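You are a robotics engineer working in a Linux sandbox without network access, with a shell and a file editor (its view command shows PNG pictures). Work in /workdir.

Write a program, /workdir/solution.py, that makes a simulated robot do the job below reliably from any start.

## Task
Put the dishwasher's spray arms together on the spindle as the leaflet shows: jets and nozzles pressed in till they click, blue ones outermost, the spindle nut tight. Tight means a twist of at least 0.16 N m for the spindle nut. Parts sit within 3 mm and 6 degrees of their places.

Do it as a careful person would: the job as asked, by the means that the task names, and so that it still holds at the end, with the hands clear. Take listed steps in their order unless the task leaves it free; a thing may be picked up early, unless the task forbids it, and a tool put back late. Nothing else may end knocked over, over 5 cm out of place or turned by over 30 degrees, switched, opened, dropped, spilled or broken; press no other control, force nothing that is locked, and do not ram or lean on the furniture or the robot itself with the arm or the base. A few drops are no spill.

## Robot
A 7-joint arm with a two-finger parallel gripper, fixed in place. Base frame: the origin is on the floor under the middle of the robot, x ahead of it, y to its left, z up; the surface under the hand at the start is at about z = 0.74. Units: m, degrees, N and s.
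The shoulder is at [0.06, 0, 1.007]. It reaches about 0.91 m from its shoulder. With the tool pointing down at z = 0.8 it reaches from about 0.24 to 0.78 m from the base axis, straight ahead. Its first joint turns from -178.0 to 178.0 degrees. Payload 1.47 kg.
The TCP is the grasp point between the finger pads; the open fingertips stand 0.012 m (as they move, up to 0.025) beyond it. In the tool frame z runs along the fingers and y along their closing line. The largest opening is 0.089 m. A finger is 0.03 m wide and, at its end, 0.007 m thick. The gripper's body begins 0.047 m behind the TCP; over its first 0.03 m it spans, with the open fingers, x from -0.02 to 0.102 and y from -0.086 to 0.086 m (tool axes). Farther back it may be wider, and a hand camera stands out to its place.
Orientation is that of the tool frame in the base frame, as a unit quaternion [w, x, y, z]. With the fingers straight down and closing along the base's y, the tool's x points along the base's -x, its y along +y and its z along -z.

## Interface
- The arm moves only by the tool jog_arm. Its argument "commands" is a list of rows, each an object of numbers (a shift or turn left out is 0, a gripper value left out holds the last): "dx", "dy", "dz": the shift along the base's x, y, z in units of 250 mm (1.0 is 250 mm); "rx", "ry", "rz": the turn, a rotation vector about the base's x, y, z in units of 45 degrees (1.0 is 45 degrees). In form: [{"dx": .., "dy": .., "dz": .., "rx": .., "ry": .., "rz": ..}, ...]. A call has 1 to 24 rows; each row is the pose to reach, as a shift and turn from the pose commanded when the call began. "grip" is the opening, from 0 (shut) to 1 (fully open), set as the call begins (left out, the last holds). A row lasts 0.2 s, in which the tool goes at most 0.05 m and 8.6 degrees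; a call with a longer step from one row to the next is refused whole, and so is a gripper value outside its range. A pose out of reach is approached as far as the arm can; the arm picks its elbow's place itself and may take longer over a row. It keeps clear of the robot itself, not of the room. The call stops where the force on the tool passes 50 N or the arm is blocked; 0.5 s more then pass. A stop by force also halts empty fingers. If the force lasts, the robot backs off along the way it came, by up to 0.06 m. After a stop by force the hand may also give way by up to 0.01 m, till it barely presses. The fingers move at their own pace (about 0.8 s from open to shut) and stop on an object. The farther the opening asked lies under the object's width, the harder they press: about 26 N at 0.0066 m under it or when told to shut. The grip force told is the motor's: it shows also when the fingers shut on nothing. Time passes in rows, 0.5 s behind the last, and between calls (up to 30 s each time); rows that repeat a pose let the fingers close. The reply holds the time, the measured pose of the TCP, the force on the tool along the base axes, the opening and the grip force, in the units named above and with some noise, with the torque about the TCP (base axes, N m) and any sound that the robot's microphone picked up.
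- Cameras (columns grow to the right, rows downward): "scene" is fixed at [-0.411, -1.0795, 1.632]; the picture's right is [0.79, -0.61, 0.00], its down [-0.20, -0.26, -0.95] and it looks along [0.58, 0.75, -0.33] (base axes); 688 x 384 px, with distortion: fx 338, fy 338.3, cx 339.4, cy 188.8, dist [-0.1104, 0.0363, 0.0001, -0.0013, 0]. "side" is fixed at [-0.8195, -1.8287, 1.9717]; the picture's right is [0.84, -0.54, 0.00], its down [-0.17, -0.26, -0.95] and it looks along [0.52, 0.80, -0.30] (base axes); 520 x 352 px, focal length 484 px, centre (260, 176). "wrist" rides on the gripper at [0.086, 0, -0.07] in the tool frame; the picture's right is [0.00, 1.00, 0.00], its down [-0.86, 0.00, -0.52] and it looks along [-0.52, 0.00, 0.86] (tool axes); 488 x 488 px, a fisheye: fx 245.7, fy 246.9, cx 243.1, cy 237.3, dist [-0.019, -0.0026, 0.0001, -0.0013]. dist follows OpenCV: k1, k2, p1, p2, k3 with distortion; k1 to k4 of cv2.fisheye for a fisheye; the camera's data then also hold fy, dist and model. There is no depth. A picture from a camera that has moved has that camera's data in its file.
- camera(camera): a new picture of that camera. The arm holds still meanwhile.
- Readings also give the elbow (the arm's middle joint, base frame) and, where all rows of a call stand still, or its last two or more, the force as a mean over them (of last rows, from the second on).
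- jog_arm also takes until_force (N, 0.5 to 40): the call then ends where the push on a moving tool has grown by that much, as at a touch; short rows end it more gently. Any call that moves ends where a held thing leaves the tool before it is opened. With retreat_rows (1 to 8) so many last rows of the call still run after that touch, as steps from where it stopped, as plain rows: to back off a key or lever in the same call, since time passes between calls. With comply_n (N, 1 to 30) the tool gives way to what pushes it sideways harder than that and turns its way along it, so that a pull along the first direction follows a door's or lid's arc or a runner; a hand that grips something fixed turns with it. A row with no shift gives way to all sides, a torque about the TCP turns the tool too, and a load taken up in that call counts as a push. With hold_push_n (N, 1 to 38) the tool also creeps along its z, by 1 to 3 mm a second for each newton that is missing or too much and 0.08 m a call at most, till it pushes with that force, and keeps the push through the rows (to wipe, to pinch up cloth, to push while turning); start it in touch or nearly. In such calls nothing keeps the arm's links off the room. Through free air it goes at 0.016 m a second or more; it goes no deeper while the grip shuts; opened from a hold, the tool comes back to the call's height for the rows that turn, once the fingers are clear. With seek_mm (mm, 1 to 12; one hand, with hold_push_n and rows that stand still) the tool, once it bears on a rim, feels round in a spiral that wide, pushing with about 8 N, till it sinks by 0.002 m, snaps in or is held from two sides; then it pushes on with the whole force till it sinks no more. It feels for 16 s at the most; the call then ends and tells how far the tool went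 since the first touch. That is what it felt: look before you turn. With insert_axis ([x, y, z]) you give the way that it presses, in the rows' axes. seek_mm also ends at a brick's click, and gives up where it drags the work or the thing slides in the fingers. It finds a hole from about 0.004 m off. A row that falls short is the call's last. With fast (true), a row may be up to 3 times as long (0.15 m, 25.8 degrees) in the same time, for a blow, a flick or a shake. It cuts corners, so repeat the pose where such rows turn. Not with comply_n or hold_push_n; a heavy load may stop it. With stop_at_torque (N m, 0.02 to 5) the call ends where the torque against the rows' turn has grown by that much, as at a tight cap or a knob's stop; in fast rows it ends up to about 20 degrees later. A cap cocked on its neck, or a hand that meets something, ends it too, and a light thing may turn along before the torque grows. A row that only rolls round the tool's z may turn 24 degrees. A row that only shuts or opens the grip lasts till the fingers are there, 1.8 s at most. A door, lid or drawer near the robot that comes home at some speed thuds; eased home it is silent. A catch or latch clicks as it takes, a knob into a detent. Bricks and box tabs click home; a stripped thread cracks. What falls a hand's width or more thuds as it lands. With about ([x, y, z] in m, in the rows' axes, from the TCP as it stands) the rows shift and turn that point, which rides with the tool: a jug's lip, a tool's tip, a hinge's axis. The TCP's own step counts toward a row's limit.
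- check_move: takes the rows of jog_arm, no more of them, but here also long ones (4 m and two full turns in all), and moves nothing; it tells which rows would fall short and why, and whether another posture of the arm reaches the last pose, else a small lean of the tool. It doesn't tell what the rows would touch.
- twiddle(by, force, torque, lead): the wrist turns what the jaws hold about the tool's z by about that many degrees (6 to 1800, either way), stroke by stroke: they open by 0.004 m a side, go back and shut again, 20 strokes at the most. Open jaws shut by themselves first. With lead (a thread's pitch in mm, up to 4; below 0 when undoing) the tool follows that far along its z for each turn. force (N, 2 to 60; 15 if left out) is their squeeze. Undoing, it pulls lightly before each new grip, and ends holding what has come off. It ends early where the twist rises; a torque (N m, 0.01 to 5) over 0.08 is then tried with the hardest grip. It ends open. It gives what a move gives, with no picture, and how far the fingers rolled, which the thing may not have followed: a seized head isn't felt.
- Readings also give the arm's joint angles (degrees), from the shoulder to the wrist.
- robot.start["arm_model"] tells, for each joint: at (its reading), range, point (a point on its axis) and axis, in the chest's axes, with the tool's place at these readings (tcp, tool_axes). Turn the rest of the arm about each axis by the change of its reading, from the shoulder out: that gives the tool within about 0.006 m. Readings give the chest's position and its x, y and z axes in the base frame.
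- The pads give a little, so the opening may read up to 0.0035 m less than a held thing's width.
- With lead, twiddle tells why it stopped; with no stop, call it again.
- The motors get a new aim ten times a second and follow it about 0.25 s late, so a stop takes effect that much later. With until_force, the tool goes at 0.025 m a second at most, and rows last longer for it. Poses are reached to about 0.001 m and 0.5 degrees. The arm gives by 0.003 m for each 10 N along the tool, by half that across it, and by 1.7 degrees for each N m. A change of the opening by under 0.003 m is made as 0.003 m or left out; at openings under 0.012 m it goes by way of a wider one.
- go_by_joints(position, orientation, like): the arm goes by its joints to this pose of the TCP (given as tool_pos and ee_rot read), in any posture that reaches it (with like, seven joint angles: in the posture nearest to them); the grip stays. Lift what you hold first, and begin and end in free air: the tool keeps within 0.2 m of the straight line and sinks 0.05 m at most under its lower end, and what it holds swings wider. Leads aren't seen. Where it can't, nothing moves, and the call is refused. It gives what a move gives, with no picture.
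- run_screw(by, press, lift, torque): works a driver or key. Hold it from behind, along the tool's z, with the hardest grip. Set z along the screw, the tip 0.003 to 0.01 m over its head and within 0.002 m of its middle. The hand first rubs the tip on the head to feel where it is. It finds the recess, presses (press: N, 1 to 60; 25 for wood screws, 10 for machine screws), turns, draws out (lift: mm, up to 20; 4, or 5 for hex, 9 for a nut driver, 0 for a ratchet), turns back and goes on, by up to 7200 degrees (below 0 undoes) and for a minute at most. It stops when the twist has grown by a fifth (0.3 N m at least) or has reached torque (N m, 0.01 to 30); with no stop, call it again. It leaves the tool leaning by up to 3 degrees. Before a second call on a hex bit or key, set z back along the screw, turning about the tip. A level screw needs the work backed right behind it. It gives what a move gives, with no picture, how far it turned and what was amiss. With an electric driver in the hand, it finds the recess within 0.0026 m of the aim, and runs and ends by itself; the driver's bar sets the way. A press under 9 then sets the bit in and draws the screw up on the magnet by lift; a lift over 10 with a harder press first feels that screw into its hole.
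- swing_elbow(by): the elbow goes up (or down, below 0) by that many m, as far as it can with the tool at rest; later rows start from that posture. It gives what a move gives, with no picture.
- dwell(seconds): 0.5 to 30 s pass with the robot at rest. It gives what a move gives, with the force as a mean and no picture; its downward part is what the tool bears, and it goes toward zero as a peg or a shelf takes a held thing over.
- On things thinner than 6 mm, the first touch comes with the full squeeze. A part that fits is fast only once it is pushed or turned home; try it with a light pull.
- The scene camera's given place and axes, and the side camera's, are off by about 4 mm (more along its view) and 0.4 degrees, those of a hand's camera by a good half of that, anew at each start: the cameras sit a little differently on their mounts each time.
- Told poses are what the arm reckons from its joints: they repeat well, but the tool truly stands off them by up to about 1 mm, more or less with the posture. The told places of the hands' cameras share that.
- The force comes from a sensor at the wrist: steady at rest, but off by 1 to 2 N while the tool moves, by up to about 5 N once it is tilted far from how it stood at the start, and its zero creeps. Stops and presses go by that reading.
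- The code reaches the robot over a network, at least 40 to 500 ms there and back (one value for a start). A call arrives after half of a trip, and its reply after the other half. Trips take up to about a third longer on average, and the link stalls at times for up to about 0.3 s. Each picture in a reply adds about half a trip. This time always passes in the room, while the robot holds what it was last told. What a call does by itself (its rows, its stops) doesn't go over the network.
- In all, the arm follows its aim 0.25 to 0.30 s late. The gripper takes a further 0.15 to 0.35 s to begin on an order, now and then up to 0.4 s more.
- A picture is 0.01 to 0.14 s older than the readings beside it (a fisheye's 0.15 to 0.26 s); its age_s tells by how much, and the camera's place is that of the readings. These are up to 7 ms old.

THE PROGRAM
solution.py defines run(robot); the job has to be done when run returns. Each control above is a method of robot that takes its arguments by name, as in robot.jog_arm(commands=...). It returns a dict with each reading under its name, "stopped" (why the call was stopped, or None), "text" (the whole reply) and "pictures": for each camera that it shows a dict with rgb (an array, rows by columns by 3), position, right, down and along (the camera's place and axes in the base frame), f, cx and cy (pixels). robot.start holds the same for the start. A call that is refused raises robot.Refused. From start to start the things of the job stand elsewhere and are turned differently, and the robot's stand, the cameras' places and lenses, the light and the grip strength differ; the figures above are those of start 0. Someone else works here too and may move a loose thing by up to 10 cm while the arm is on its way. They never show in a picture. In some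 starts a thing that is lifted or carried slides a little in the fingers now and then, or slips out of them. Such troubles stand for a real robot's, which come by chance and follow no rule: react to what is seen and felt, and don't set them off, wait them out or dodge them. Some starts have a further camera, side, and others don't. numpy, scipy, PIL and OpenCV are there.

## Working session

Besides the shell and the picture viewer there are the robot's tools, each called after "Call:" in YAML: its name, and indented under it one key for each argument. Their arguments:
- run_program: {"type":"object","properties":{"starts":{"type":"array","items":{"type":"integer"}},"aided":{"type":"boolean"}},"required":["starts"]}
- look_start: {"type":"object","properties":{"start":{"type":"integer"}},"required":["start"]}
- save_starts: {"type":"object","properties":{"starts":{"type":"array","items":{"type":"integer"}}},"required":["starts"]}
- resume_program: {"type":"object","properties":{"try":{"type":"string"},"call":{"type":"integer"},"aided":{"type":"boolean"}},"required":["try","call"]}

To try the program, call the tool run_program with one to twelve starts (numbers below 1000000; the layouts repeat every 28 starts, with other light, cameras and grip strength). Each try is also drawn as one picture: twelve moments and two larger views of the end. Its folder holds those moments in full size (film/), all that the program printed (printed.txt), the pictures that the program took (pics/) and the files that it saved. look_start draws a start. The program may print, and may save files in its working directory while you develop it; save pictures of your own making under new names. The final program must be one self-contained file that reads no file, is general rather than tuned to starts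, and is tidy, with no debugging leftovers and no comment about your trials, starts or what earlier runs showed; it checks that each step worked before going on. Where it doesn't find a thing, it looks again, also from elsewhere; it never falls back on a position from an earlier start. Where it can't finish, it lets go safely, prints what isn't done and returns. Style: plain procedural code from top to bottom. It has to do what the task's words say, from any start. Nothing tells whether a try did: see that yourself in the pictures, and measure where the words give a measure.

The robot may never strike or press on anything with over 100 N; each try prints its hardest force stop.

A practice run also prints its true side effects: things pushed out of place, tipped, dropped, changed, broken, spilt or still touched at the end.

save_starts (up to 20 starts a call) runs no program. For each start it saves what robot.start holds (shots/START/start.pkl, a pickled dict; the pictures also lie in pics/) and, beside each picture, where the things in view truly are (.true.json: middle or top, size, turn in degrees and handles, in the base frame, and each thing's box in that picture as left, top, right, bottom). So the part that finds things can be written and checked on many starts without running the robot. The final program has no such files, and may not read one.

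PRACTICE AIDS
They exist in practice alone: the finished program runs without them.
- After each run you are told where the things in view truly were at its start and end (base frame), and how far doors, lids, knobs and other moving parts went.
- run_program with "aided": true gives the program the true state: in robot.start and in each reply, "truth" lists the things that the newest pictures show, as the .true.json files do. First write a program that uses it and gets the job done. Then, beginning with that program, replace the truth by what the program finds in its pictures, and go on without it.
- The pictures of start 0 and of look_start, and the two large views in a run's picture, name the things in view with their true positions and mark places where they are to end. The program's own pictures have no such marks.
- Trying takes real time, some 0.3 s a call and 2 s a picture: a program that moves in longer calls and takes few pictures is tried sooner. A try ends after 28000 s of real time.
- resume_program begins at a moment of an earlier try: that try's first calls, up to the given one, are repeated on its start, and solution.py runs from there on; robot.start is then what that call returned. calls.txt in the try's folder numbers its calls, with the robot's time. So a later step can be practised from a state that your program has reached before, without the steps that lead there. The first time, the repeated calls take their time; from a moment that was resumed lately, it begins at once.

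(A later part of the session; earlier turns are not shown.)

Call:
run_program:
  starts: [66,41,42,43,44,46,49,53,54,55,59,51]
  aided: true

```text
start 66: the program ran to its end; ended at 857 s after 437 calls; force stops 0; side effects: none; picture: runs/034_start66/film.png
truly, at the start (base frame, m): bearing ring middle [0.664, -0.273, 0.745], turned 11.0 degrees; wide wash arm middle [0.532, -0.011, 0.752], turned -89.0 degrees; spacer sleeve middle [0.81, -0.323, 0.752], turned -163.0 degrees; narrow rinse arm middle [0.702, -0.064, 0.749], turned 57.0 degrees; blue drive jet middle [0.582, 0.199, 0.749], turned 173.0 degrees; grey wash jet middle [0.623, 0.368, 0.749], turned -123.0 degrees; grey wash jet middle [0.745, 0.121, 0.749], turned -72.0 degrees; grey wash jet middle [0.631, 0.114, 0.749], turned -132.0 degrees; grey wash jet middle [0.478, 0.294, 0.749], turned 108.0 degrees; blue drive jet middle [0.469, -0.03, 0.749], turned -90.0 degrees; brass rinse nozzle middle [0.686, 0.159, 0.747], turned -168.0 degrees; brass rinse nozzle middle [0.541, 0.398, 0.747], turned 28.0 degrees; brass rinse nozzle middle [0.42, 0.08, 0.747], turned -169.0 degrees; brass rinse nozzle middle [0.425, 0.18, 0.747], turned 101.0 degrees; spindle nut middle [0.58, -0.294, 0.749], turned 73.0 degrees
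truly, at the end (base frame, m): bearing ring middle [0.651, -0.005, 0.78], turned 57.0 degrees; wide wash arm middle [0.65, -0.005, 0.797], turned -90.0 degrees; spacer sleeve middle [0.651, -0.005, 0.821], turned -180.0 degrees; narrow rinse arm middle [0.65, -0.005, 0.842], turned 60.0 degrees; blue drive jet middle [0.65, -0.155, 0.805], turned -138.0 degrees; grey wash jet middle [0.65, 0.095, 0.805], turned 173.0 degrees; grey wash jet middle [0.65, -0.105, 0.805], turned -160.0 degrees; grey wash jet middle [0.65, -0.055, 0.805], turned -173.0 degrees; grey wash jet middle [0.65, 0.045, 0.805], turned -162.0 degrees; blue drive jet middle [0.65, 0.145, 0.805], turned 178.0 degrees; brass rinse nozzle middle [0.68, 0.047, 0.849], turned 134.0 degrees; brass rinse nozzle middle [0.588, -0.113, 0.849], turned -100.0 degrees; brass rinse nozzle middle [0.712, 0.104, 0.849], turned 114.0 degrees; brass rinse nozzle middle [0.62, -0.057, 0.849], turned 129.0 degrees; spindle nut middle [0.65, -0.005, 0.861], turned 104.0 degrees

start 41: the program ran to its end; ended at 938 s after 495 calls; force stops 0; side effects: none; picture: runs/034_start41/film.png
truly, at the start (base frame, m): bearing ring middle [0.495, -0.356, 0.745], turned 117.0 degrees; wide wash arm middle [0.557, -0.124, 0.752], turned -95.0 degrees; spacer sleeve middle [0.645, -0.217, 0.752], turned 161.0 degrees; narrow rinse arm middle [0.776, -0.099, 0.749], turned -87.0 degrees; blue drive jet middle [0.626, -0.055, 0.749], turned -12.0 degrees; grey wash jet middle [0.557, 0.104, 0.749], turned 148.0 degrees; grey wash jet middle [0.43, -0.122, 0.749], turned -88.0 degrees; grey wash jet middle [0.448, -0.002, 0.749], turned -86.0 degrees; grey wash jet middle [0.468, 0.147, 0.749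], turned -38.0 degrees; blue drive jet middle [0.628, 0.235, 0.749], turned -92.0 degrees; brass rinse nozzle middle [0.471, 0.258, 0.747], turned -149.0 degrees; spindle nut middle [0.688, -0.312, 0.749], turned 69.0 degrees
truly, at the end (base frame, m): bearing ring middle [0.65, -0.105, 0.78], turned 152.0 degrees; wide wash arm middle [0.65, -0.105, 0.797], turned -90.0 degrees; spacer sleeve middle [0.65, -0.105, 0.821], turned -162.0 degrees; narrow rinse arm middle [0.65, -0.105, 0.842], turned -120.0 degrees; blue drive jet middle [0.65, 0.045, 0.805], turned -135.0 degrees; grey wash jet middle [0.65, -0.205, 0.805], turned 174.0 degrees; grey wash jet middle [0.65, -0.005, 0.805], turned 179.0 degrees; grey wash jet middle [0.65, -0.055, 0.805], turned -170.0 degrees; blue drive jet middle [0.65, -0.255, 0.805], turned -125.0 degrees; brass rinse nozzle middle [0.62, -0.157, 0.849], turned 123.0 degrees; brass rinse nozzle middle [0.713, 0.003, 0.849], turned 85.0 degrees; brass rinse nozzle middle [0.68, -0.053, 0.849], turned -173.0 degrees; brass rinse nozzle middle [0.588, -0.214, 0.849], turned -143.0 degrees; spindle nut middle [0.65, -0.105, 0.861], turned 60.0 degrees
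nozzle: the nozzle cannot be brought to its place in this grasp

start 42: the program ran to its end; ended at 1061 s after 477 calls; force stops 0; side effects: none; picture: runs/034_start42/film.png
truly, at the start (base frame, m): bearing ring middle [0.718, -0.196, 0.745], turned -137.0 degrees; wide wash arm middle [0.461, -0.262, 0.752], turned -97.0 degrees; spacer sleeve middle [0.628, -0.255, 0.752], turned -60.0 degrees; narrow rinse arm middle [0.81, -0.105, 0.749], turned -90.0 degrees; blue drive jet middle [0.611, 0.299, 0.749], turned 14.0 degrees; grey wash jet middle [0.794, 0.246, 0.749], turned 104.0 degrees; grey wash jet middle [0.603, -0.012, 0.749], turned -14.0 degrees; grey wash jet middle [0.663, 0.061, 0.749], turned 43.0 degrees; grey wash jet middle [0.564, 0.154, 0.749], turned 76.0 degrees; blue drive jet middle [0.511, 0.035, 0.749], turned -175.0 degrees; brass rinse nozzle middle [0.564, 0.018, 0.747], turned -161.0 degrees; brass rinse nozzle middle [0.673, -0.009, 0.747], turned 57.0 degrees; brass rinse nozzle middle [0.524, 0.196, 0.747], turned -154.0 degrees; spindle nut middle [0.625, -0.36, 0.749], turned -1.0 degrees; red knob middle [0.6, 0.385, 0.754], turned -90.0 degrees; lock collar middle [0.6, 0.465, 0.749], turned -90.0 degrees
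truly, at the end (base frame, m): bearing ring middle [0.701, -0.105, 0.78], turned -99.0 degrees; wide wash arm middle [0.7, -0.105, 0.797], turned -90.0 degrees; spacer sleeve middle [0.701, -0.105, 0.821], turned -129.0 degrees; narrow rinse arm middle [0.7, -0.104, 0.842], turned -119.0 degrees; blue drive jet middle [0.699, -0.255, 0.805], turned -154.0 degrees; grey wash jet middle [0.701, -0.005, 0.805], turned -177.0 degrees; grey wash jet middle [0.7, -0.205, 0.805], turned 21.0 degrees; grey wash jet middle [0.7, -0.055, 0.805], turned 179.0 degrees; blue drive jet middle [0.701, 0.045, 0.805], turned 168.0 degrees; brass rinse nozzle middle [0.762, 0.005, 0.849], turned 105.0 degrees; brass rinse nozzle middle [0.639, -0.213, 0.849], turned -76.0 degrees; brass rinse nozzle middle [0.671, -0.157, 0.849], turned 90.0 degrees; brass rinse nozzle middle [0.73, -0.052, 0.849], turned -169.0 degrees; spindle nut middle [0.7, -0.105, 0.861], turned 25.0 degrees
grey jet: the grey jet is no longer where it was

start 43: the program ran to its end; ended at 1164 s after 571 calls; force stops 0; side effects: none; picture: runs/034_start43/film.png
truly, at the start (base frame, m): bearing ring middle [0.692, -0.274, 0.745], turned 93.0 degrees; wide wash arm middle [0.451, -0.166, 0.752], turned -97.0 degrees; spacer sleeve middle [0.538, -0.256, 0.752], turned -138.0 degrees; narrow rinse arm middle [0.763, -0.183, 0.749], turned 83.0 degrees; blue drive jet middle [0.603, 0.012, 0.749], turned -167.0 degrees; grey wash jet middle [0.701, -0.16, 0.751], turned -39.0 degrees; grey wash jet middle [0.755, 0.193, 0.749], turned -77.0 degrees; grey wash jet middle [0.819, 0.17, 0.749], turned 35.0 degrees; blue drive jet middle [0.589, -0.235, 0.749], turned 159.0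 degrees; brass rinse nozzle middle [0.562, -0.19, 0.747], turned -58.0 degrees; brass rinse nozzle middle [0.48, 0.118, 0.747], turned 60.0 degrees; brass rinse nozzle middle [0.613, -0.088, 0.747], turned 95.0 degrees; brass rinse nozzle middle [0.494, 0.06, 0.747], turned -102.0 degrees; spindle nut middle [0.704, -0.484, 0.749], turned -87.0 degrees
truly, at the end (base frame, m): bearing ring middle [0.65, -0.155, 0.78], turned 125.0 degrees; wide wash arm middle [0.65, -0.155, 0.797], turned -90.0 degrees; spacer sleeve middle [0.65, -0.155, 0.821], turned -140.0 degrees; narrow rinse arm middle [0.65, -0.155, 0.842], turned 61.0 degrees; blue drive jet middle [0.65, -0.005, 0.805], turned 169.0 degrees; grey wash jet middle [0.65, -0.255, 0.805], turned -171.0 degrees; grey wash jet middle [0.65, -0.105, 0.805], turned -172.0 degrees; grey wash jet middle [0.65, -0.055, 0.805], turned 125.0 degrees; blue drive jet middle [0.65, -0.305, 0.805], turned -105.0 degrees; brass rinse nozzle middle [0.712, -0.046, 0.849], turned 69.0 degrees; brass rinse nozzle middle [0.68, -0.103, 0.849], turned 144.0 degrees; brass rinse nozzle middle [0.589, -0.264, 0.849], turned -135.0 degrees; brass rinse nozzle middle [0.621, -0.207, 0.849], turned 147.0 degrees; spindle nut middle [0.65, -0.155, 0.861], turned -55.0 degrees; red knob middle [0.55, 0.335, 0.754], turned -90.0 degrees
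grey jet: the hand cannot get at the grey jet

start 44: the program ran to its end; ended at 1221 s after 559 calls; force stops 0; side effects: none; picture: runs/034_start44/film.png
truly, at the start (base frame, m): bearing ring middle [0.594, -0.335, 0.745], turned 99.0 degrees; wide wash arm middle [0.468, -0.149, 0.752], turned 136.0 degrees; spacer sleeve middle [0.688, -0.052, 0.752], turned -92.0 degrees; narrow rinse arm middle [0.74, -0.123, 0.749], turned -93.0 degrees; blue drive jet middle [0.758, 0.101, 0.749], turned 5.0 degrees; grey wash jet middle [0.619, 0.024, 0.749], turned -15.0 degrees; grey wash jet middle [0.642, -0.031, 0.749], turned 11.0 degrees; grey wash jet middle [0.818, 0.222, 0.749], turned 12.0 degrees; grey wash jet middle [0.571, 0.219, 0.749], turned -15.0 degrees; blue drive jet middle [0.421, 0.166, 0.749], turned 3.0 degrees; brass rinse nozzle middle [0.634, 0.289, 0.747], turned 131.0 degrees; spindle nut middle [0.674, -0.261, 0.749], turned -4.0 degrees
truly, at the end (base frame, m): bearing ring middle [0.65, -0.105, 0.78], turned 142.0 degrees; wide wash arm middle [0.65, -0.105, 0.797], turned 89.0 degrees; spacer sleeve middle [0.65, -0.105, 0.821], turned -86.0 degrees; narrow rinse arm middle [0.65, -0.104, 0.842], turned -120.0 degrees; blue drive jet middle [0.652, 0.045, 0.805], turned -156.0 degrees; grey wash jet middle [0.651, -0.055, 0.805], turned 177.0 degrees; grey wash jet middle [0.649, -0.205, 0.805], turned 16.0 degrees; grey wash jet middle [0.652, -0.005, 0.805], turned -137.0 degrees; blue drive jet middle [0.649, -0.255, 0.805], turned -127.0 degrees; brass rinse nozzle middle [0.588, -0.213, 0.849], turned -143.0 degrees; brass rinse nozzle middle [0.68, -0.052, 0.849], turned -167.0 degrees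; brass rinse nozzle middle [0.621, -0.157, 0.849], turned 124.0 degrees; brass rinse nozzle middle [0.713, 0.004, 0.849], turned 103.0 degrees; spindle nut middle [0.65, -0.105, 0.861], turned 3.0 degrees
grey jet: the held thing left the tool; the commanded pose is now the measured one

start 46: the program ran to its end; ended at 981 s after 478 calls; force stops 0; side effects: none; picture: runs/034_start46/film.png
truly, at the start (base frame, m): bearing ring middle [0.482, -0.417, 0.745], turned 179.0 degrees; wide wash arm middle [0.485, -0.21, 0.752], turned 153.0 degrees; spacer sleeve middle [0.722, -0.288, 0.752], turned -15.0 degrees; narrow rinse arm middle [0.731, -0.066, 0.749], turned -88.0 degrees; blue drive jet middle [0.639, -0.016, 0.749], turned 31.0 degrees; grey wash jet middle [0.658, 0.056, 0.749], turned 17.0 degrees; grey wash jet middle [0.444, 0.08, 0.749], turned -86.0 degrees; grey wash jet middle [0.509, 0.147, 0.749], turned 127.0 degrees; grey wash jet middle [0.484, 0.251, 0.749], turned 120.0 degrees; blue drive jet middle [0.739, 0.274, 0.749], turned 138.0 degrees; brass rinse nozzle middle [0.588, -0.017, 0.747], turned 35.0 degrees; brass rinse nozzle middle [0.378, 0.128, 0.747], turned -160.0 degrees; brass rinse nozzle middle [0.553, 0.031, 0.747], turned -49.0 degrees; spindle nut middle [0.619, -0.436, 0.749], turned -9.0 degrees
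truly, at the end (base frame, m): bearing ring middle [0.651, -0.105, 0.78], turned -145.0 degrees; wide wash arm middle [0.65, -0.105, 0.797], turned -90.0 degrees; spacer sleeve middle [0.651, -0.105, 0.821], turned 51.0 degrees; narrow rinse arm middle [0.65, -0.104, 0.842], turned -120.0 degrees; blue drive jet middle [0.649, 0.045, 0.805], turned -132.0 degrees; grey wash jet middle [0.649, -0.005, 0.805], turned 87.0 degrees; grey wash jet middle [0.651, -0.205, 0.805], turned -151.0 degrees; grey wash jet middle [0.65, -0.055, 0.805], turned -170.0 degrees; blue drive jet middle [0.651, -0.255, 0.805], turned 146.0 degrees; brass rinse nozzle middle [0.62, -0.157, 0.849], turned 122.0 degrees; brass rinse nozzle middle [0.588, -0.213, 0.849], turned -108.0 degrees; brass rinse nozzle middle [0.712, 0.004, 0.849], turned -110.0 degrees; brass rinse nozzle middle [0.68, -0.052, 0.849], turned 170.0 degrees; spindle nut middle [0.65, -0.105, 0.861], turned 12.0 degrees
grey jet: the grey jet is no longer where it was

start 49: the program ran to its end; ended at 990 s after 486 calls; force stops 0; side effects: none; picture: runs/034_start49/film.png
truly, at the start (base frame, m): bearing ring middle [0.445, -0.389, 0.745], turned -172.0 degrees; wide wash arm middle [0.514, -0.191, 0.752], turned -91.0 degrees; spacer sleeve middle [0.627, -0.358, 0.752], turned 150.0 degrees; narrow rinse arm middle [0.74, -0.12, 0.749], turned -88.0 degrees; blue drive jet middle [0.511, 0.193, 0.749], turned -36.0 degrees; grey wash jet middle [0.59, -0.007, 0.749], turned -163.0 degrees; grey wash jet middle [0.465, 0.041, 0.749], turned 96.0 degrees; grey wash jet middle [0.507, 0.141, 0.749], turned 53.0 degrees; blue drive jet middle [0.644, 0.258, 0.749], turned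 100.0 degrees; brass rinse nozzle middle [0.419, -0.121, 0.747], turned 177.0 degrees; brass rinse nozzle middle [0.578, -0.108, 0.747], turned 93.0 degrees; brass rinse nozzle middle [0.66, -0.02, 0.747], turned -101.0 degrees; brass rinse nozzle middle [0.67, 0.051, 0.747], turned 67.0 degrees; spindle nut middle [0.589, -0.269, 0.749], turned -137.0 degrees
truly, at the end (base frame, m): bearing ring middle [0.65, -0.155, 0.78], turned -137.0 degrees; wide wash arm middle [0.65, -0.155, 0.797], turned -47.0 degrees; spacer sleeve middle [0.65, -0.155, 0.821], turned -147.0 degrees; narrow rinse arm middle [0.65, -0.156, 0.842], turned -93.0 degrees; blue drive jet middle [0.549, -0.045, 0.805], turned -153.0 degrees; grey wash jet middle [0.718, -0.228, 0.805], turned -88.0 degrees; grey wash jet middle [0.684, -0.192, 0.805], turned -180.0 degrees; grey wash jet middle [0.582, -0.082, 0.805], turned -134.0 degrees; grey wash jet middle [0.616, -0.118, 0.805], turned 168.0 degrees; blue drive jet middle [0.752, -0.265, 0.805], turned -88.0 degrees; brass rinse nozzle middle [0.647, -0.215, 0.85], turned 175.0 degrees; brass rinse nozzle middle [0.657, -0.03, 0.846], turned 157.0 degrees; brass rinse nozzle middle [0.653, -0.095, 0.848], turned 169.0 degrees; brass rinse nozzle middle [0.563, 0.048, 0.748], turned 162.0 degrees; spindle nut middle [0.42, -0.275, 0.749], turned -137.0 degrees
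grey jet: the grey jet is no longer where it was
nozzle: stopped in row 3: the arm was blocked (hand on something outside); the commanded pose is now the measured one
nozzle: the arm fell short of its aim
nozzle: stopped in row 5: the arm was blocked (hand on something outside); the commanded pose is now the measured one
nozzle: the arm fell short of its aim
nozzle: stopped in row 5: the arm was blocked (hand on something outside); the commanded pose is now the measured one
nozzle: the arm fell short of its aim
nozzle: stopped in row 5: the arm was blocked (hand on something outside); the commanded pose is now the measured one
nozzle: the arm fell short of its aim
not done: nozzle, nut
the arm does not get there

start 53: the program ran to its end; ended at 889 s after 444 calls; force stops 0; side effects: none; picture: runs/034_start53/film.png
truly, at the start (base frame, m): bearing ring middle [0.726, -0.446, 0.745], turned -50.0 degrees; wide wash arm middle [0.489, 0.087, 0.752], turned 0.0 degrees; spacer sleeve middle [0.506, -0.32, 0.752], turned -65.0 degrees; narrow rinse arm middle [0.718, -0.159, 0.749], turned -104.0 degrees; blue drive jet middle [0.779, 0.15, 0.749], turned -67.0 degrees; grey wash jet middle [0.509, 0.172, 0.749], turned 131.0 degrees; grey wash jet middle [0.475, 0.283, 0.749], turned -6.0 degrees; grey wash jet middle [0.515, -0.009, 0.749], turned -96.0 degrees; blue drive jet middle [0.483, -0.157, 0.749], turned -38.0 degrees; brass rinse nozzle middle [0.556, -0.02, 0.747], turned -12.0 degrees; brass rinse nozzle middle [0.677, 0.347, 0.747], turned -71.0 degrees; brass rinse nozzle middle [0.446, 0.213, 0.747], turned -76.0 degrees; spindle nut middle [0.571, -0.271, 0.749], turned 16.0 degrees
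truly, at the end (base frame, m): bearing ring middle [0.65, -0.055, 0.78], turned 21.0 degrees; wide wash arm middle [0.65, -0.055, 0.797], turned 90.0 degrees; spacer sleeve middle [0.65, -0.055, 0.821], turned -24.0 degrees; narrow rinse arm middle [0.65, -0.055, 0.842], turned -119.0 degrees; blue drive jet middle [0.651, -0.205, 0.805], turned -172.0 degrees; grey wash jet middle [0.65, 0.045, 0.805], turned -161.0 degrees; grey wash jet middle [0.65, -0.005, 0.805], turned 167.0 degrees; grey wash jet middle [0.65, -0.155, 0.805], turned -166.0 degrees; blue drive jet middle [0.65, 0.095, 0.805], turned 171.0 degrees; brass rinse nozzle middle [0.711, 0.055, 0.849], turned 102.0 degrees; brass rinse nozzle middle [0.589, -0.164, 0.849], turned -107.0 degrees; brass rinse nozzle middle [0.621, -0.107, 0.849], turned 155.0 degrees; brass rinse nozzle middle [0.68, -0.002, 0.849], turned 165.0 degrees; spindle nut middle [0.65, -0.055, 0.861], turned 47.0 degrees

start 54: the program ran to its end; ended at 1976 s after 1311 calls; force stops 0; side effects: none; picture: runs/034_start54/film.png
truly, at the start (base frame, m): bearing ring middle [0.553, -0.237, 0.745], turned 21.0 degrees; wide wash arm middle [0.449, -0.273, 0.752], turned 99.0 degrees; spacer sleeve middle [0.618, -0.354, 0.752], turned -9.0 degrees; narrow rinse arm middle [0.79, -0.056, 0.749], turned -90.0 degrees; blue drive jet middle [0.429, -0.009, 0.749], turned 9.0 degrees; grey wash jet middle [0.628, -0.29, 0.749], turned -52.0 degrees; grey wash jet middle [0.342, -0.01, 0.749], turned 0.0 degrees; grey wash jet middle [0.846, 0.091, 0.749], turned 163.0 degrees; grey wash jet middle [0.62, 0.208, 0.749], turned -81.0 degrees; blue drive jet middle [0.704, -0.086, 0.749],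 turned -88.0 degrees; brass rinse nozzle middle [0.544, -0.119, 0.747], turned 158.0 degrees; brass rinse nozzle middle [0.597, -0.101, 0.747], turned 140.0 degrees; brass rinse nozzle middle [0.596, -0.017, 0.748], turned -5.0 degrees; brass rinse nozzle middle [0.534, -0.185, 0.747], turned 166.0 degrees; spindle nut middle [0.608, -0.593, 0.749], turned 106.0 degrees; red knob middle [0.55, 0.285, 0.754], turned -90.0 degrees
truly, at the end (base frame, m): bearing ring middle [0.651, -0.205, 0.78], turned 49.0 degrees; wide wash arm middle [0.65, -0.205, 0.797], turned 90.0 degrees; spacer sleeve middle [0.65, -0.205, 0.821], turned 63.0 degrees; narrow rinse arm middle [0.65, -0.205, 0.842], turned -121.0 degrees; blue drive jet middle [0.651, -0.055, 0.805], turned 146.0 degrees; grey wash jet middle [0.651, -0.155, 0.805], turned -151.0 degrees; grey wash jet middle [0.651, -0.105, 0.805], turned -160.0 degrees; grey wash jet middle [0.65, -0.305, 0.805], turned -157.0 degrees; blue drive jet middle [0.65, -0.355, 0.805], turned 167.0 degrees; brass rinse nozzle middle [0.62, -0.257, 0.849], turned 143.0 degrees; brass rinse nozzle middle [0.681, -0.154, 0.849], turned 124.0 degrees; brass rinse nozzle middle [0.596, -0.017, 0.748], turned -5.0 degrees; brass rinse nozzle middle [0.501, -0.184, 0.747], turned 60.0 degrees; spindle nut middle [0.608, -0.593, 0.749], turned 106.0 degrees; red knob middle [0.55, 0.285, 0.754], turned -90.0 degrees
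blue jet: stopped in row 4: the held thing left the tool; the commanded pose is now the measured one
nozzle: no nozzle could be taken
nozzle: no nozzle could be taken
nozzle: no nozzle could be taken
nozzle: no nozzle could be taken
nozzle: no nozzle could be taken
nozzle: no nozzle could be taken
nozzle: no nozzle could be taken
nozzle: no nozzle could be taken
not done: nozzle, nozzle, nut
the arm does not get there

start 55: the program ran to its end; ended at 1388 s after 591 calls; force stops 0; side effects: none; picture: runs/034_start55/film.png
truly, at the start (base frame, m): bearing ring middle [0.685, -0.288, 0.745], turned -172.0 degrees; wide wash arm middle [0.449, -0.115, 0.752], turned -113.0 degrees; spacer sleeve middle [0.627, -0.102, 0.752], turned 112.0 degrees; narrow rinse arm middle [0.748, -0.03, 0.749], turned -90.0 degrees; blue drive jet middle [0.741, 0.319, 0.749], turned 162.0 degrees; grey wash jet middle [0.831, 0.304, 0.749], turned -127.0 degrees; grey wash jet middle [0.588, 0.006, 0.749], turned -143.0 degrees; grey wash jet middle [0.667, 0.315, 0.749], turned 176.0 degrees; grey wash jet middle [0.626, 0.322, 0.749], turned 33.0 degrees; blue drive jet middle [0.468, 0.14, 0.749], turned -9.0 degrees; brass rinse nozzle middle [0.591, 0.125, 0.747], turned 159.0 degrees; brass rinse nozzle middle [0.575, 0.399, 0.747], turned -14.0 degrees; brass rinse nozzle middle [0.649, 0.128, 0.747], turned -163.0 degrees; brass rinse nozzle middle [0.669, -0.126, 0.747], turned -90.0 degrees; spindle nut middle [0.615, -0.178, 0.749], turned 34.0 degrees
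truly, at the end (base frame, m): bearing ring middle [0.651, -0.005, 0.78], turned -112.0 degrees; wide wash arm middle [0.65, -0.005, 0.797], turned -90.0 degrees; spacer sleeve middle [0.65, -0.005, 0.821], turned 137.0 degrees; narrow rinse arm middle [0.65, -0.005, 0.842], turned -119.0 degrees; blue drive jet middle [0.651, -0.155, 0.805], turned -93.0 degrees; grey wash jet middle [0.651, -0.105, 0.805], turned -146.0 degrees; grey wash jet middle [0.65, -0.055, 0.805], turned 136.0 degrees; grey wash jet middle [0.65, 0.095, 0.805], turned -175.0 degrees; grey wash jet middle [0.65, 0.045, 0.805], turned -170.0 degrees; blue drive jet middle [0.649, 0.145, 0.805], turned 178.0 degrees; brass rinse nozzle middle [0.621, -0.057, 0.849], turned 118.0 degrees; brass rinse nozzle middle [0.71, 0.105, 0.849], turned 115.0 degrees; brass rinse nozzle middle [0.589, -0.114, 0.849], turned -131.0 degrees; brass rinse nozzle middle [0.679, 0.048, 0.849], turned 110.0 degrees; spindle nut middle [0.65, -0.005, 0.861], turned 65.0 degrees
wide arm: the nozzle is no longer where it was
blue jet: the blue jet cannot be brought to its place in this grasp

start 59: the program ran to its end; ended at 1073 s after 481 calls; force stops 0; side effects: none; picture: runs/034_start59/film.png
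truly, at the start (base frame, m): bearing ring middle [0.64, -0.033, 0.745], turned -98.0 degrees; wide wash arm middle [0.448, 0.355, 0.752], turned 94.0 degrees; spacer sleeve middle [0.7, -0.072, 0.752], turned 84.0 degrees; narrow rinse arm middle [0.771, 0.063, 0.749], turned 91.0 degrees; blue drive jet middle [0.479, 0.003, 0.749], turned 7.0 degrees; grey wash jet middle [0.678, 0.277, 0.749], turned 161.0 degrees; grey wash jet middle [0.512, 0.117, 0.749], turned -33.0 degrees; grey wash jet middle [0.691, -0.032, 0.749], turned -14.0 degrees; grey wash jet middle [0.585, 0.299, 0.749], turned 39.0 degrees; blue drive jet middle [0.701, 0.463, 0.749], turned 39.0 degrees; brass rinse nozzle middle [0.703, 0.223, 0.747], turned -120.0 degrees; brass rinse nozzle middle [0.532, 0.252, 0.747], turned 94.0 degrees; brass rinse nozzle middle [0.716, 0.264, 0.747], turned 93.0 degrees; brass rinse nozzle middle [0.702, 0.164, 0.747], turned 150.0 degrees; spindle nut middle [0.519, -0.125, 0.749], turned 28.0 degrees
truly, at the end (base frame, m): bearing ring middle [0.651, 0.095, 0.78], turned -49.0 degrees; wide wash arm middle [0.65, 0.095, 0.797], turned 90.0 degrees; spacer sleeve middle [0.651, 0.095, 0.821], turned 106.0 degrees; narrow rinse arm middle [0.65, 0.096, 0.842], turned 61.0 degrees; blue drive jet middle [0.651, 0.245, 0.805], turned 153.0 degrees; grey wash jet middle [0.649, -0.005, 0.805], turned -151.0 degrees; grey wash jet middle [0.651, 0.145, 0.805], turned 177.0 degrees; grey wash jet middle [0.651, 0.195, 0.805], turned 166.0 degrees; grey wash jet middle [0.65, 0.045, 0.805], turned 154.0 degrees; blue drive jet middle [0.649, -0.055, 0.805], turned -174.0 degrees; brass rinse nozzle middle [0.589, -0.013, 0.849], turned -60.0 degrees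; brass rinse nozzle middle [0.712, 0.205, 0.849], turned 167.0 degrees; brass rinse nozzle middle [0.62, 0.043, 0.849], turned 94.0 degrees; brass rinse nozzle middle [0.68, 0.148, 0.849], turned 177.0 degrees; spindle nut middle [0.65, 0.095, 0.861], turned 54.0 degrees

start 51: the program ran to its end; ended at 932 s after 410 calls; force stops 0; side effects: none; picture: runs/034_start51/film.png
truly, at the start (base frame, m): bearing ring middle [0.646, -0.311, 0.745], turned -175.0 degrees; wide wash arm middle [0.433, 0.105, 0.752], turned 3.0 degrees; spacer sleeve middle [0.607, -0.251, 0.752], turned 14.0 degrees; narrow rinse arm middle [0.745, -0.106, 0.749], turned 103.0 degrees; blue drive jet middle [0.593, 0.345, 0.749], turned 175.0 degrees; grey wash jet middle [0.593, -0.115, 0.749], turned 91.0 degrees; grey wash jet middle [0.432, 0.164, 0.749], turned 67.0 degrees; grey wash jet middle [0.542, 0.306, 0.749], turned -111.0 degrees; blue drive jet middle [0.754, 0.124, 0.749], turned 62.0 degrees; brass rinse nozzle middle [0.709, 0.355, 0.747], turned -69.0 degrees; brass rinse nozzle middle [0.453, 0.212, 0.747], turned -168.0 degrees; brass rinse nozzle middle [0.594, 0.028, 0.747], turned -118.0 degrees; spindle nut middle [0.634, -0.373, 0.749], turned -138.0 degrees
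truly, at the end (base frame, m): bearing ring middle [0.651, -0.055, 0.78], turned -135.0 degrees; wide wash arm middle [0.65, -0.055, 0.797], turned -90.0 degrees; spacer sleeve middle [0.65, -0.055, 0.821], turned 39.0 degrees; narrow rinse arm middle [0.65, -0.055, 0.842], turned 61.0 degrees; blue drive jet middle [0.65, 0.095, 0.805], turned 173.0 degrees; grey wash jet middle [0.651, -0.155, 0.805], turned -162.0 degrees; grey wash jet middle [0.65, -0.005, 0.805], turned -165.0 degrees; grey wash jet middle [0.65, 0.045, 0.805], turned 168.0 degrees; blue drive jet middle [0.651, -0.205, 0.805], turned -121.0 degrees; brass rinse nozzle middle [0.68, -0.002, 0.849], turned 146.0 degrees; brass rinse nozzle middle [0.712, 0.054, 0.849], turned 118.0 degrees; brass rinse nozzle middle [0.621, -0.107, 0.849], turned 123.0 degrees; brass rinse nozzle middle [0.589, -0.163, 0.849], turned -82.0 degrees; spindle nut middle [0.65, -0.055, 0.861], turned 38.0 degrees
```

```bash
cd /workdir; ls runs | tail -15; wc -l src/*.py; tail -c 5000 runs/034_start49/log.txt
```

```text
033_start37
033_start38
033_start39
034_start41
034_start42
034_start43
034_start44
034_start46
034_start49
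034_start51
034_start53
034_start54
034_start55
034_start59
034_start66
   72 src/a_head.py
   70 src/b_arm.py
   90 src/c_world.py
  112 src/d_fit.py
   54 src/e_shapes.py
  217 src/f_see.py
  180 src/g_move.py
  165 src/h_plan.py
  202 src/i_survey.py
  638 src/j_job.py
 1800 total
vel<withdraw  [ 437.5   12.4 1046.3] e[ 0.6 -0.4  0.6] F[-0.3, -0.4, -0.3] w26.2  ['stops so far: 5'] q[-60. -49.  43. 135.  41.  74. -36.]
    REFUSED go_by_joints it found no way there; nothing moved [-72.89165476886953, -60.0501384932998, 48.809852599969844, 136.05031112393553, 50.70816720125274, 80.86766208868117, -42.0] [-60.3 -49.   43.2 134.8  41.4  74.3 -36.5]
    REFUSED go_by_joints it found no way there; nothing moved [-66.59582738443476, -54.5250692466499, 46.00492629998492, 135.42515556196776, 46.05408360062637, 77.58383104434058, -39.25] [-60.3 -49.   43.2 134.8  41.4  74.3 -36.5]
    REFUSED go_by_joints it found no way there; nothing moved [-63.447913692217384, -51.76253462332495, 44.60246314999246, 135.11257778098388, 43.72704180031319, 75.94191552217029, -37.875] [-60.3 -49.   43.2 134.8  41.4  74.3 -36.5]
455 976s by_joints<travel<withdraw  [ 436.6   10.6 1045.5] e[-0.3 -0.4 -0.2] F[0.0, -0.2, -0.1] w26.2  ['stops so far: 5'] q[-58. -48.  42. 135.  40.  73. -35.]
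    REFUSED go_by_joints it found no way there; nothing moved [-72.89165476886953, -60.0501384932998, 48.809852599969844, 136.05031112393553, 50.70816720125274, 80.86766208868117, -42.0] [-57.8 -47.6  42.  135.3  39.6  72.7 -34.8]
    REFUSED go_by_joints it found no way there; nothing moved [-65.34582738443476, -53.8250692466499, 45.40492629998492, 135.67515556196776, 45.15408360062637, 76.78383104434059, -38.4] [-57.8 -47.6  42.  135.3  39.6  72.7 -34.8]
456 978s by_joints<travel<withdraw  [ 435.6    8.9 1044.3] e[ 0.4 -0.1 -0. ] F[-0.2, -0.7, -0.6] w26.2  ['stops so far: 5'] q[-58. -48.  42. 136.  39.  72. -34.]
    REFUSED go_by_joints it found no way there; nothing moved [-72.89165476886953, -60.0501384932998, 48.809852599969844, 136.05031112393553, 50.70816720125274, 80.86766208868117, -42.0] [-58.  -48.1  42.2 135.7  39.4  72.5 -34.2]
    REFUSED go_by_joints it found no way there; nothing moved [-65.44582738443476, -54.0750692466499, 45.50492629998492, 135.87515556196774, 45.05408360062637, 76.6838310443406, -38.1] [-58.  -48.1  42.2 135.7  39.4  72.5 -34.2]
457 980s by_joints<travel<withdraw  [ 434.5    7.3 1043.3] e[0.4 0.1 0.4] F[-0.1, -0.5, -0.3] w26.2  ['stops so far: 5'] q[-58. -48.  42. 136.  39.  72. -34.]
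    REFUSED go_by_joints it found no way there; nothing moved [-72.89165476886953, -60.0501384932998, 48.809852599969844, 136.05031112393553, 50.70816720125274, 80.86766208868117, -42.0] [-58.  -48.2  42.1 136.   39.4  72.4 -34. ]
    REFUSED go_by_joints it found no way there; nothing moved [-65.44582738443476, -54.1250692466499, 45.45492629998492, 136.02515556196778, 45.05408360062637, 76.63383104434058, -38.0] [-58.  -48.2  42.1 136.   39.4  72.4 -34. ]
    REFUSED go_by_joints it found no way there; nothing moved [-61.72291369221738, -51.16253462332495, 43.777463149992464, 136.0125777809839, 42.22704180031319, 74.5169155221703, -36.0] [-58.  -48.2  42.1 136.   39.4  72.4 -34. ]
458 983s by_joints<travel<withdraw  [ 433.9    6.6 1043.4] e[ 0.  -0.3  0.7] F[0.4, -0.4, 0.1] w26.2  ['stops so far: 5'] q[-57. -48.  42. 136.  39.  72. -34.]
    REFUSED go_by_joints it found no way there; nothing moved [-72.89165476886953, -60.0501384932998, 48.809852599969844, 136.05031112393553, 50.70816720125274, 80.86766208868117, -42.0] [-57.  -47.7  41.5 136.2  38.7  71.8 -33.5]
    REFUSED go_by_joints it found no way there; nothing moved [-64.94582738443476, -53.8750692466499, 45.15492629998492, 136.12515556196774, 44.704083600626376, 76.33383104434058, -37.75] [-57.  -47.7  41.5 136.2  38.7  71.8 -33.5]
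459 985s by_joints<travel<withdraw  [ 433.6    5.6 1043.2] e[ 0.7 -0.1  0.7] F[-0.2, -0.6, 0.0] w27.0  ['stops so far: 5'] q[-57. -48.  42. 136.  39.  72. -33.]
    REFUSED go_by_joints it found no way there; nothing moved [-72.89165476886953, -60.0501384932998, 48.809852599969844, 136.05031112393553, 50.70816720125274, 80.86766208868117, -42.0] [-57.2 -47.9  41.5 136.2  38.6  71.9 -33.1]
    REFUSED go_by_joints it found no way there; nothing moved [-65.04582738443477, -53.975069246649895, 45.15492629998492, 136.12515556196774, 44.65408360062637, 76.38383104434058, -37.55] [-57.2 -47.9  41.5 136.2  38.6  71.9 -33.1]
460 987s by_joints<travel<withdraw  [ 433.1    4.7 1043.1] e[ 0.6 -0.1  0.3] F[-0.3, -0.3, -0.3] w26.2  ['stops so far: 5'] q[-57. -48.  42. 136.  39.  72. -33.]
    REFUSED go_by_joints it found no way there; nothing moved [-72.89165476886953, -60.0501384932998, 48.809852599969844, 136.05031112393553, 50.70816720125274, 80.86766208868117, -42.0] [-57.2 -48.   41.5 136.3  38.6  71.9 -32.7]
    REFUSED go_by_joints it found no way there; nothing moved [-65.04582738443477, -54.0250692466499, 45.15492629998492, 136.17515556196776, 44.65408360062637, 76.38383104434058, -37.35] [-57.2 -48.   41.5 136.3  38.6  71.9 -32.7]
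461 990s by_joints<travel<withdraw  [ 432.6    3.8 1043.3] e[ 0.4 -0.8  0.8] F[0.0, -0.7, -0.1] w26.2  ['stops so far: 5'] q[-57. -48.  41. 136.  39.  72. -32.]
    PRINT the arm does not get there
```

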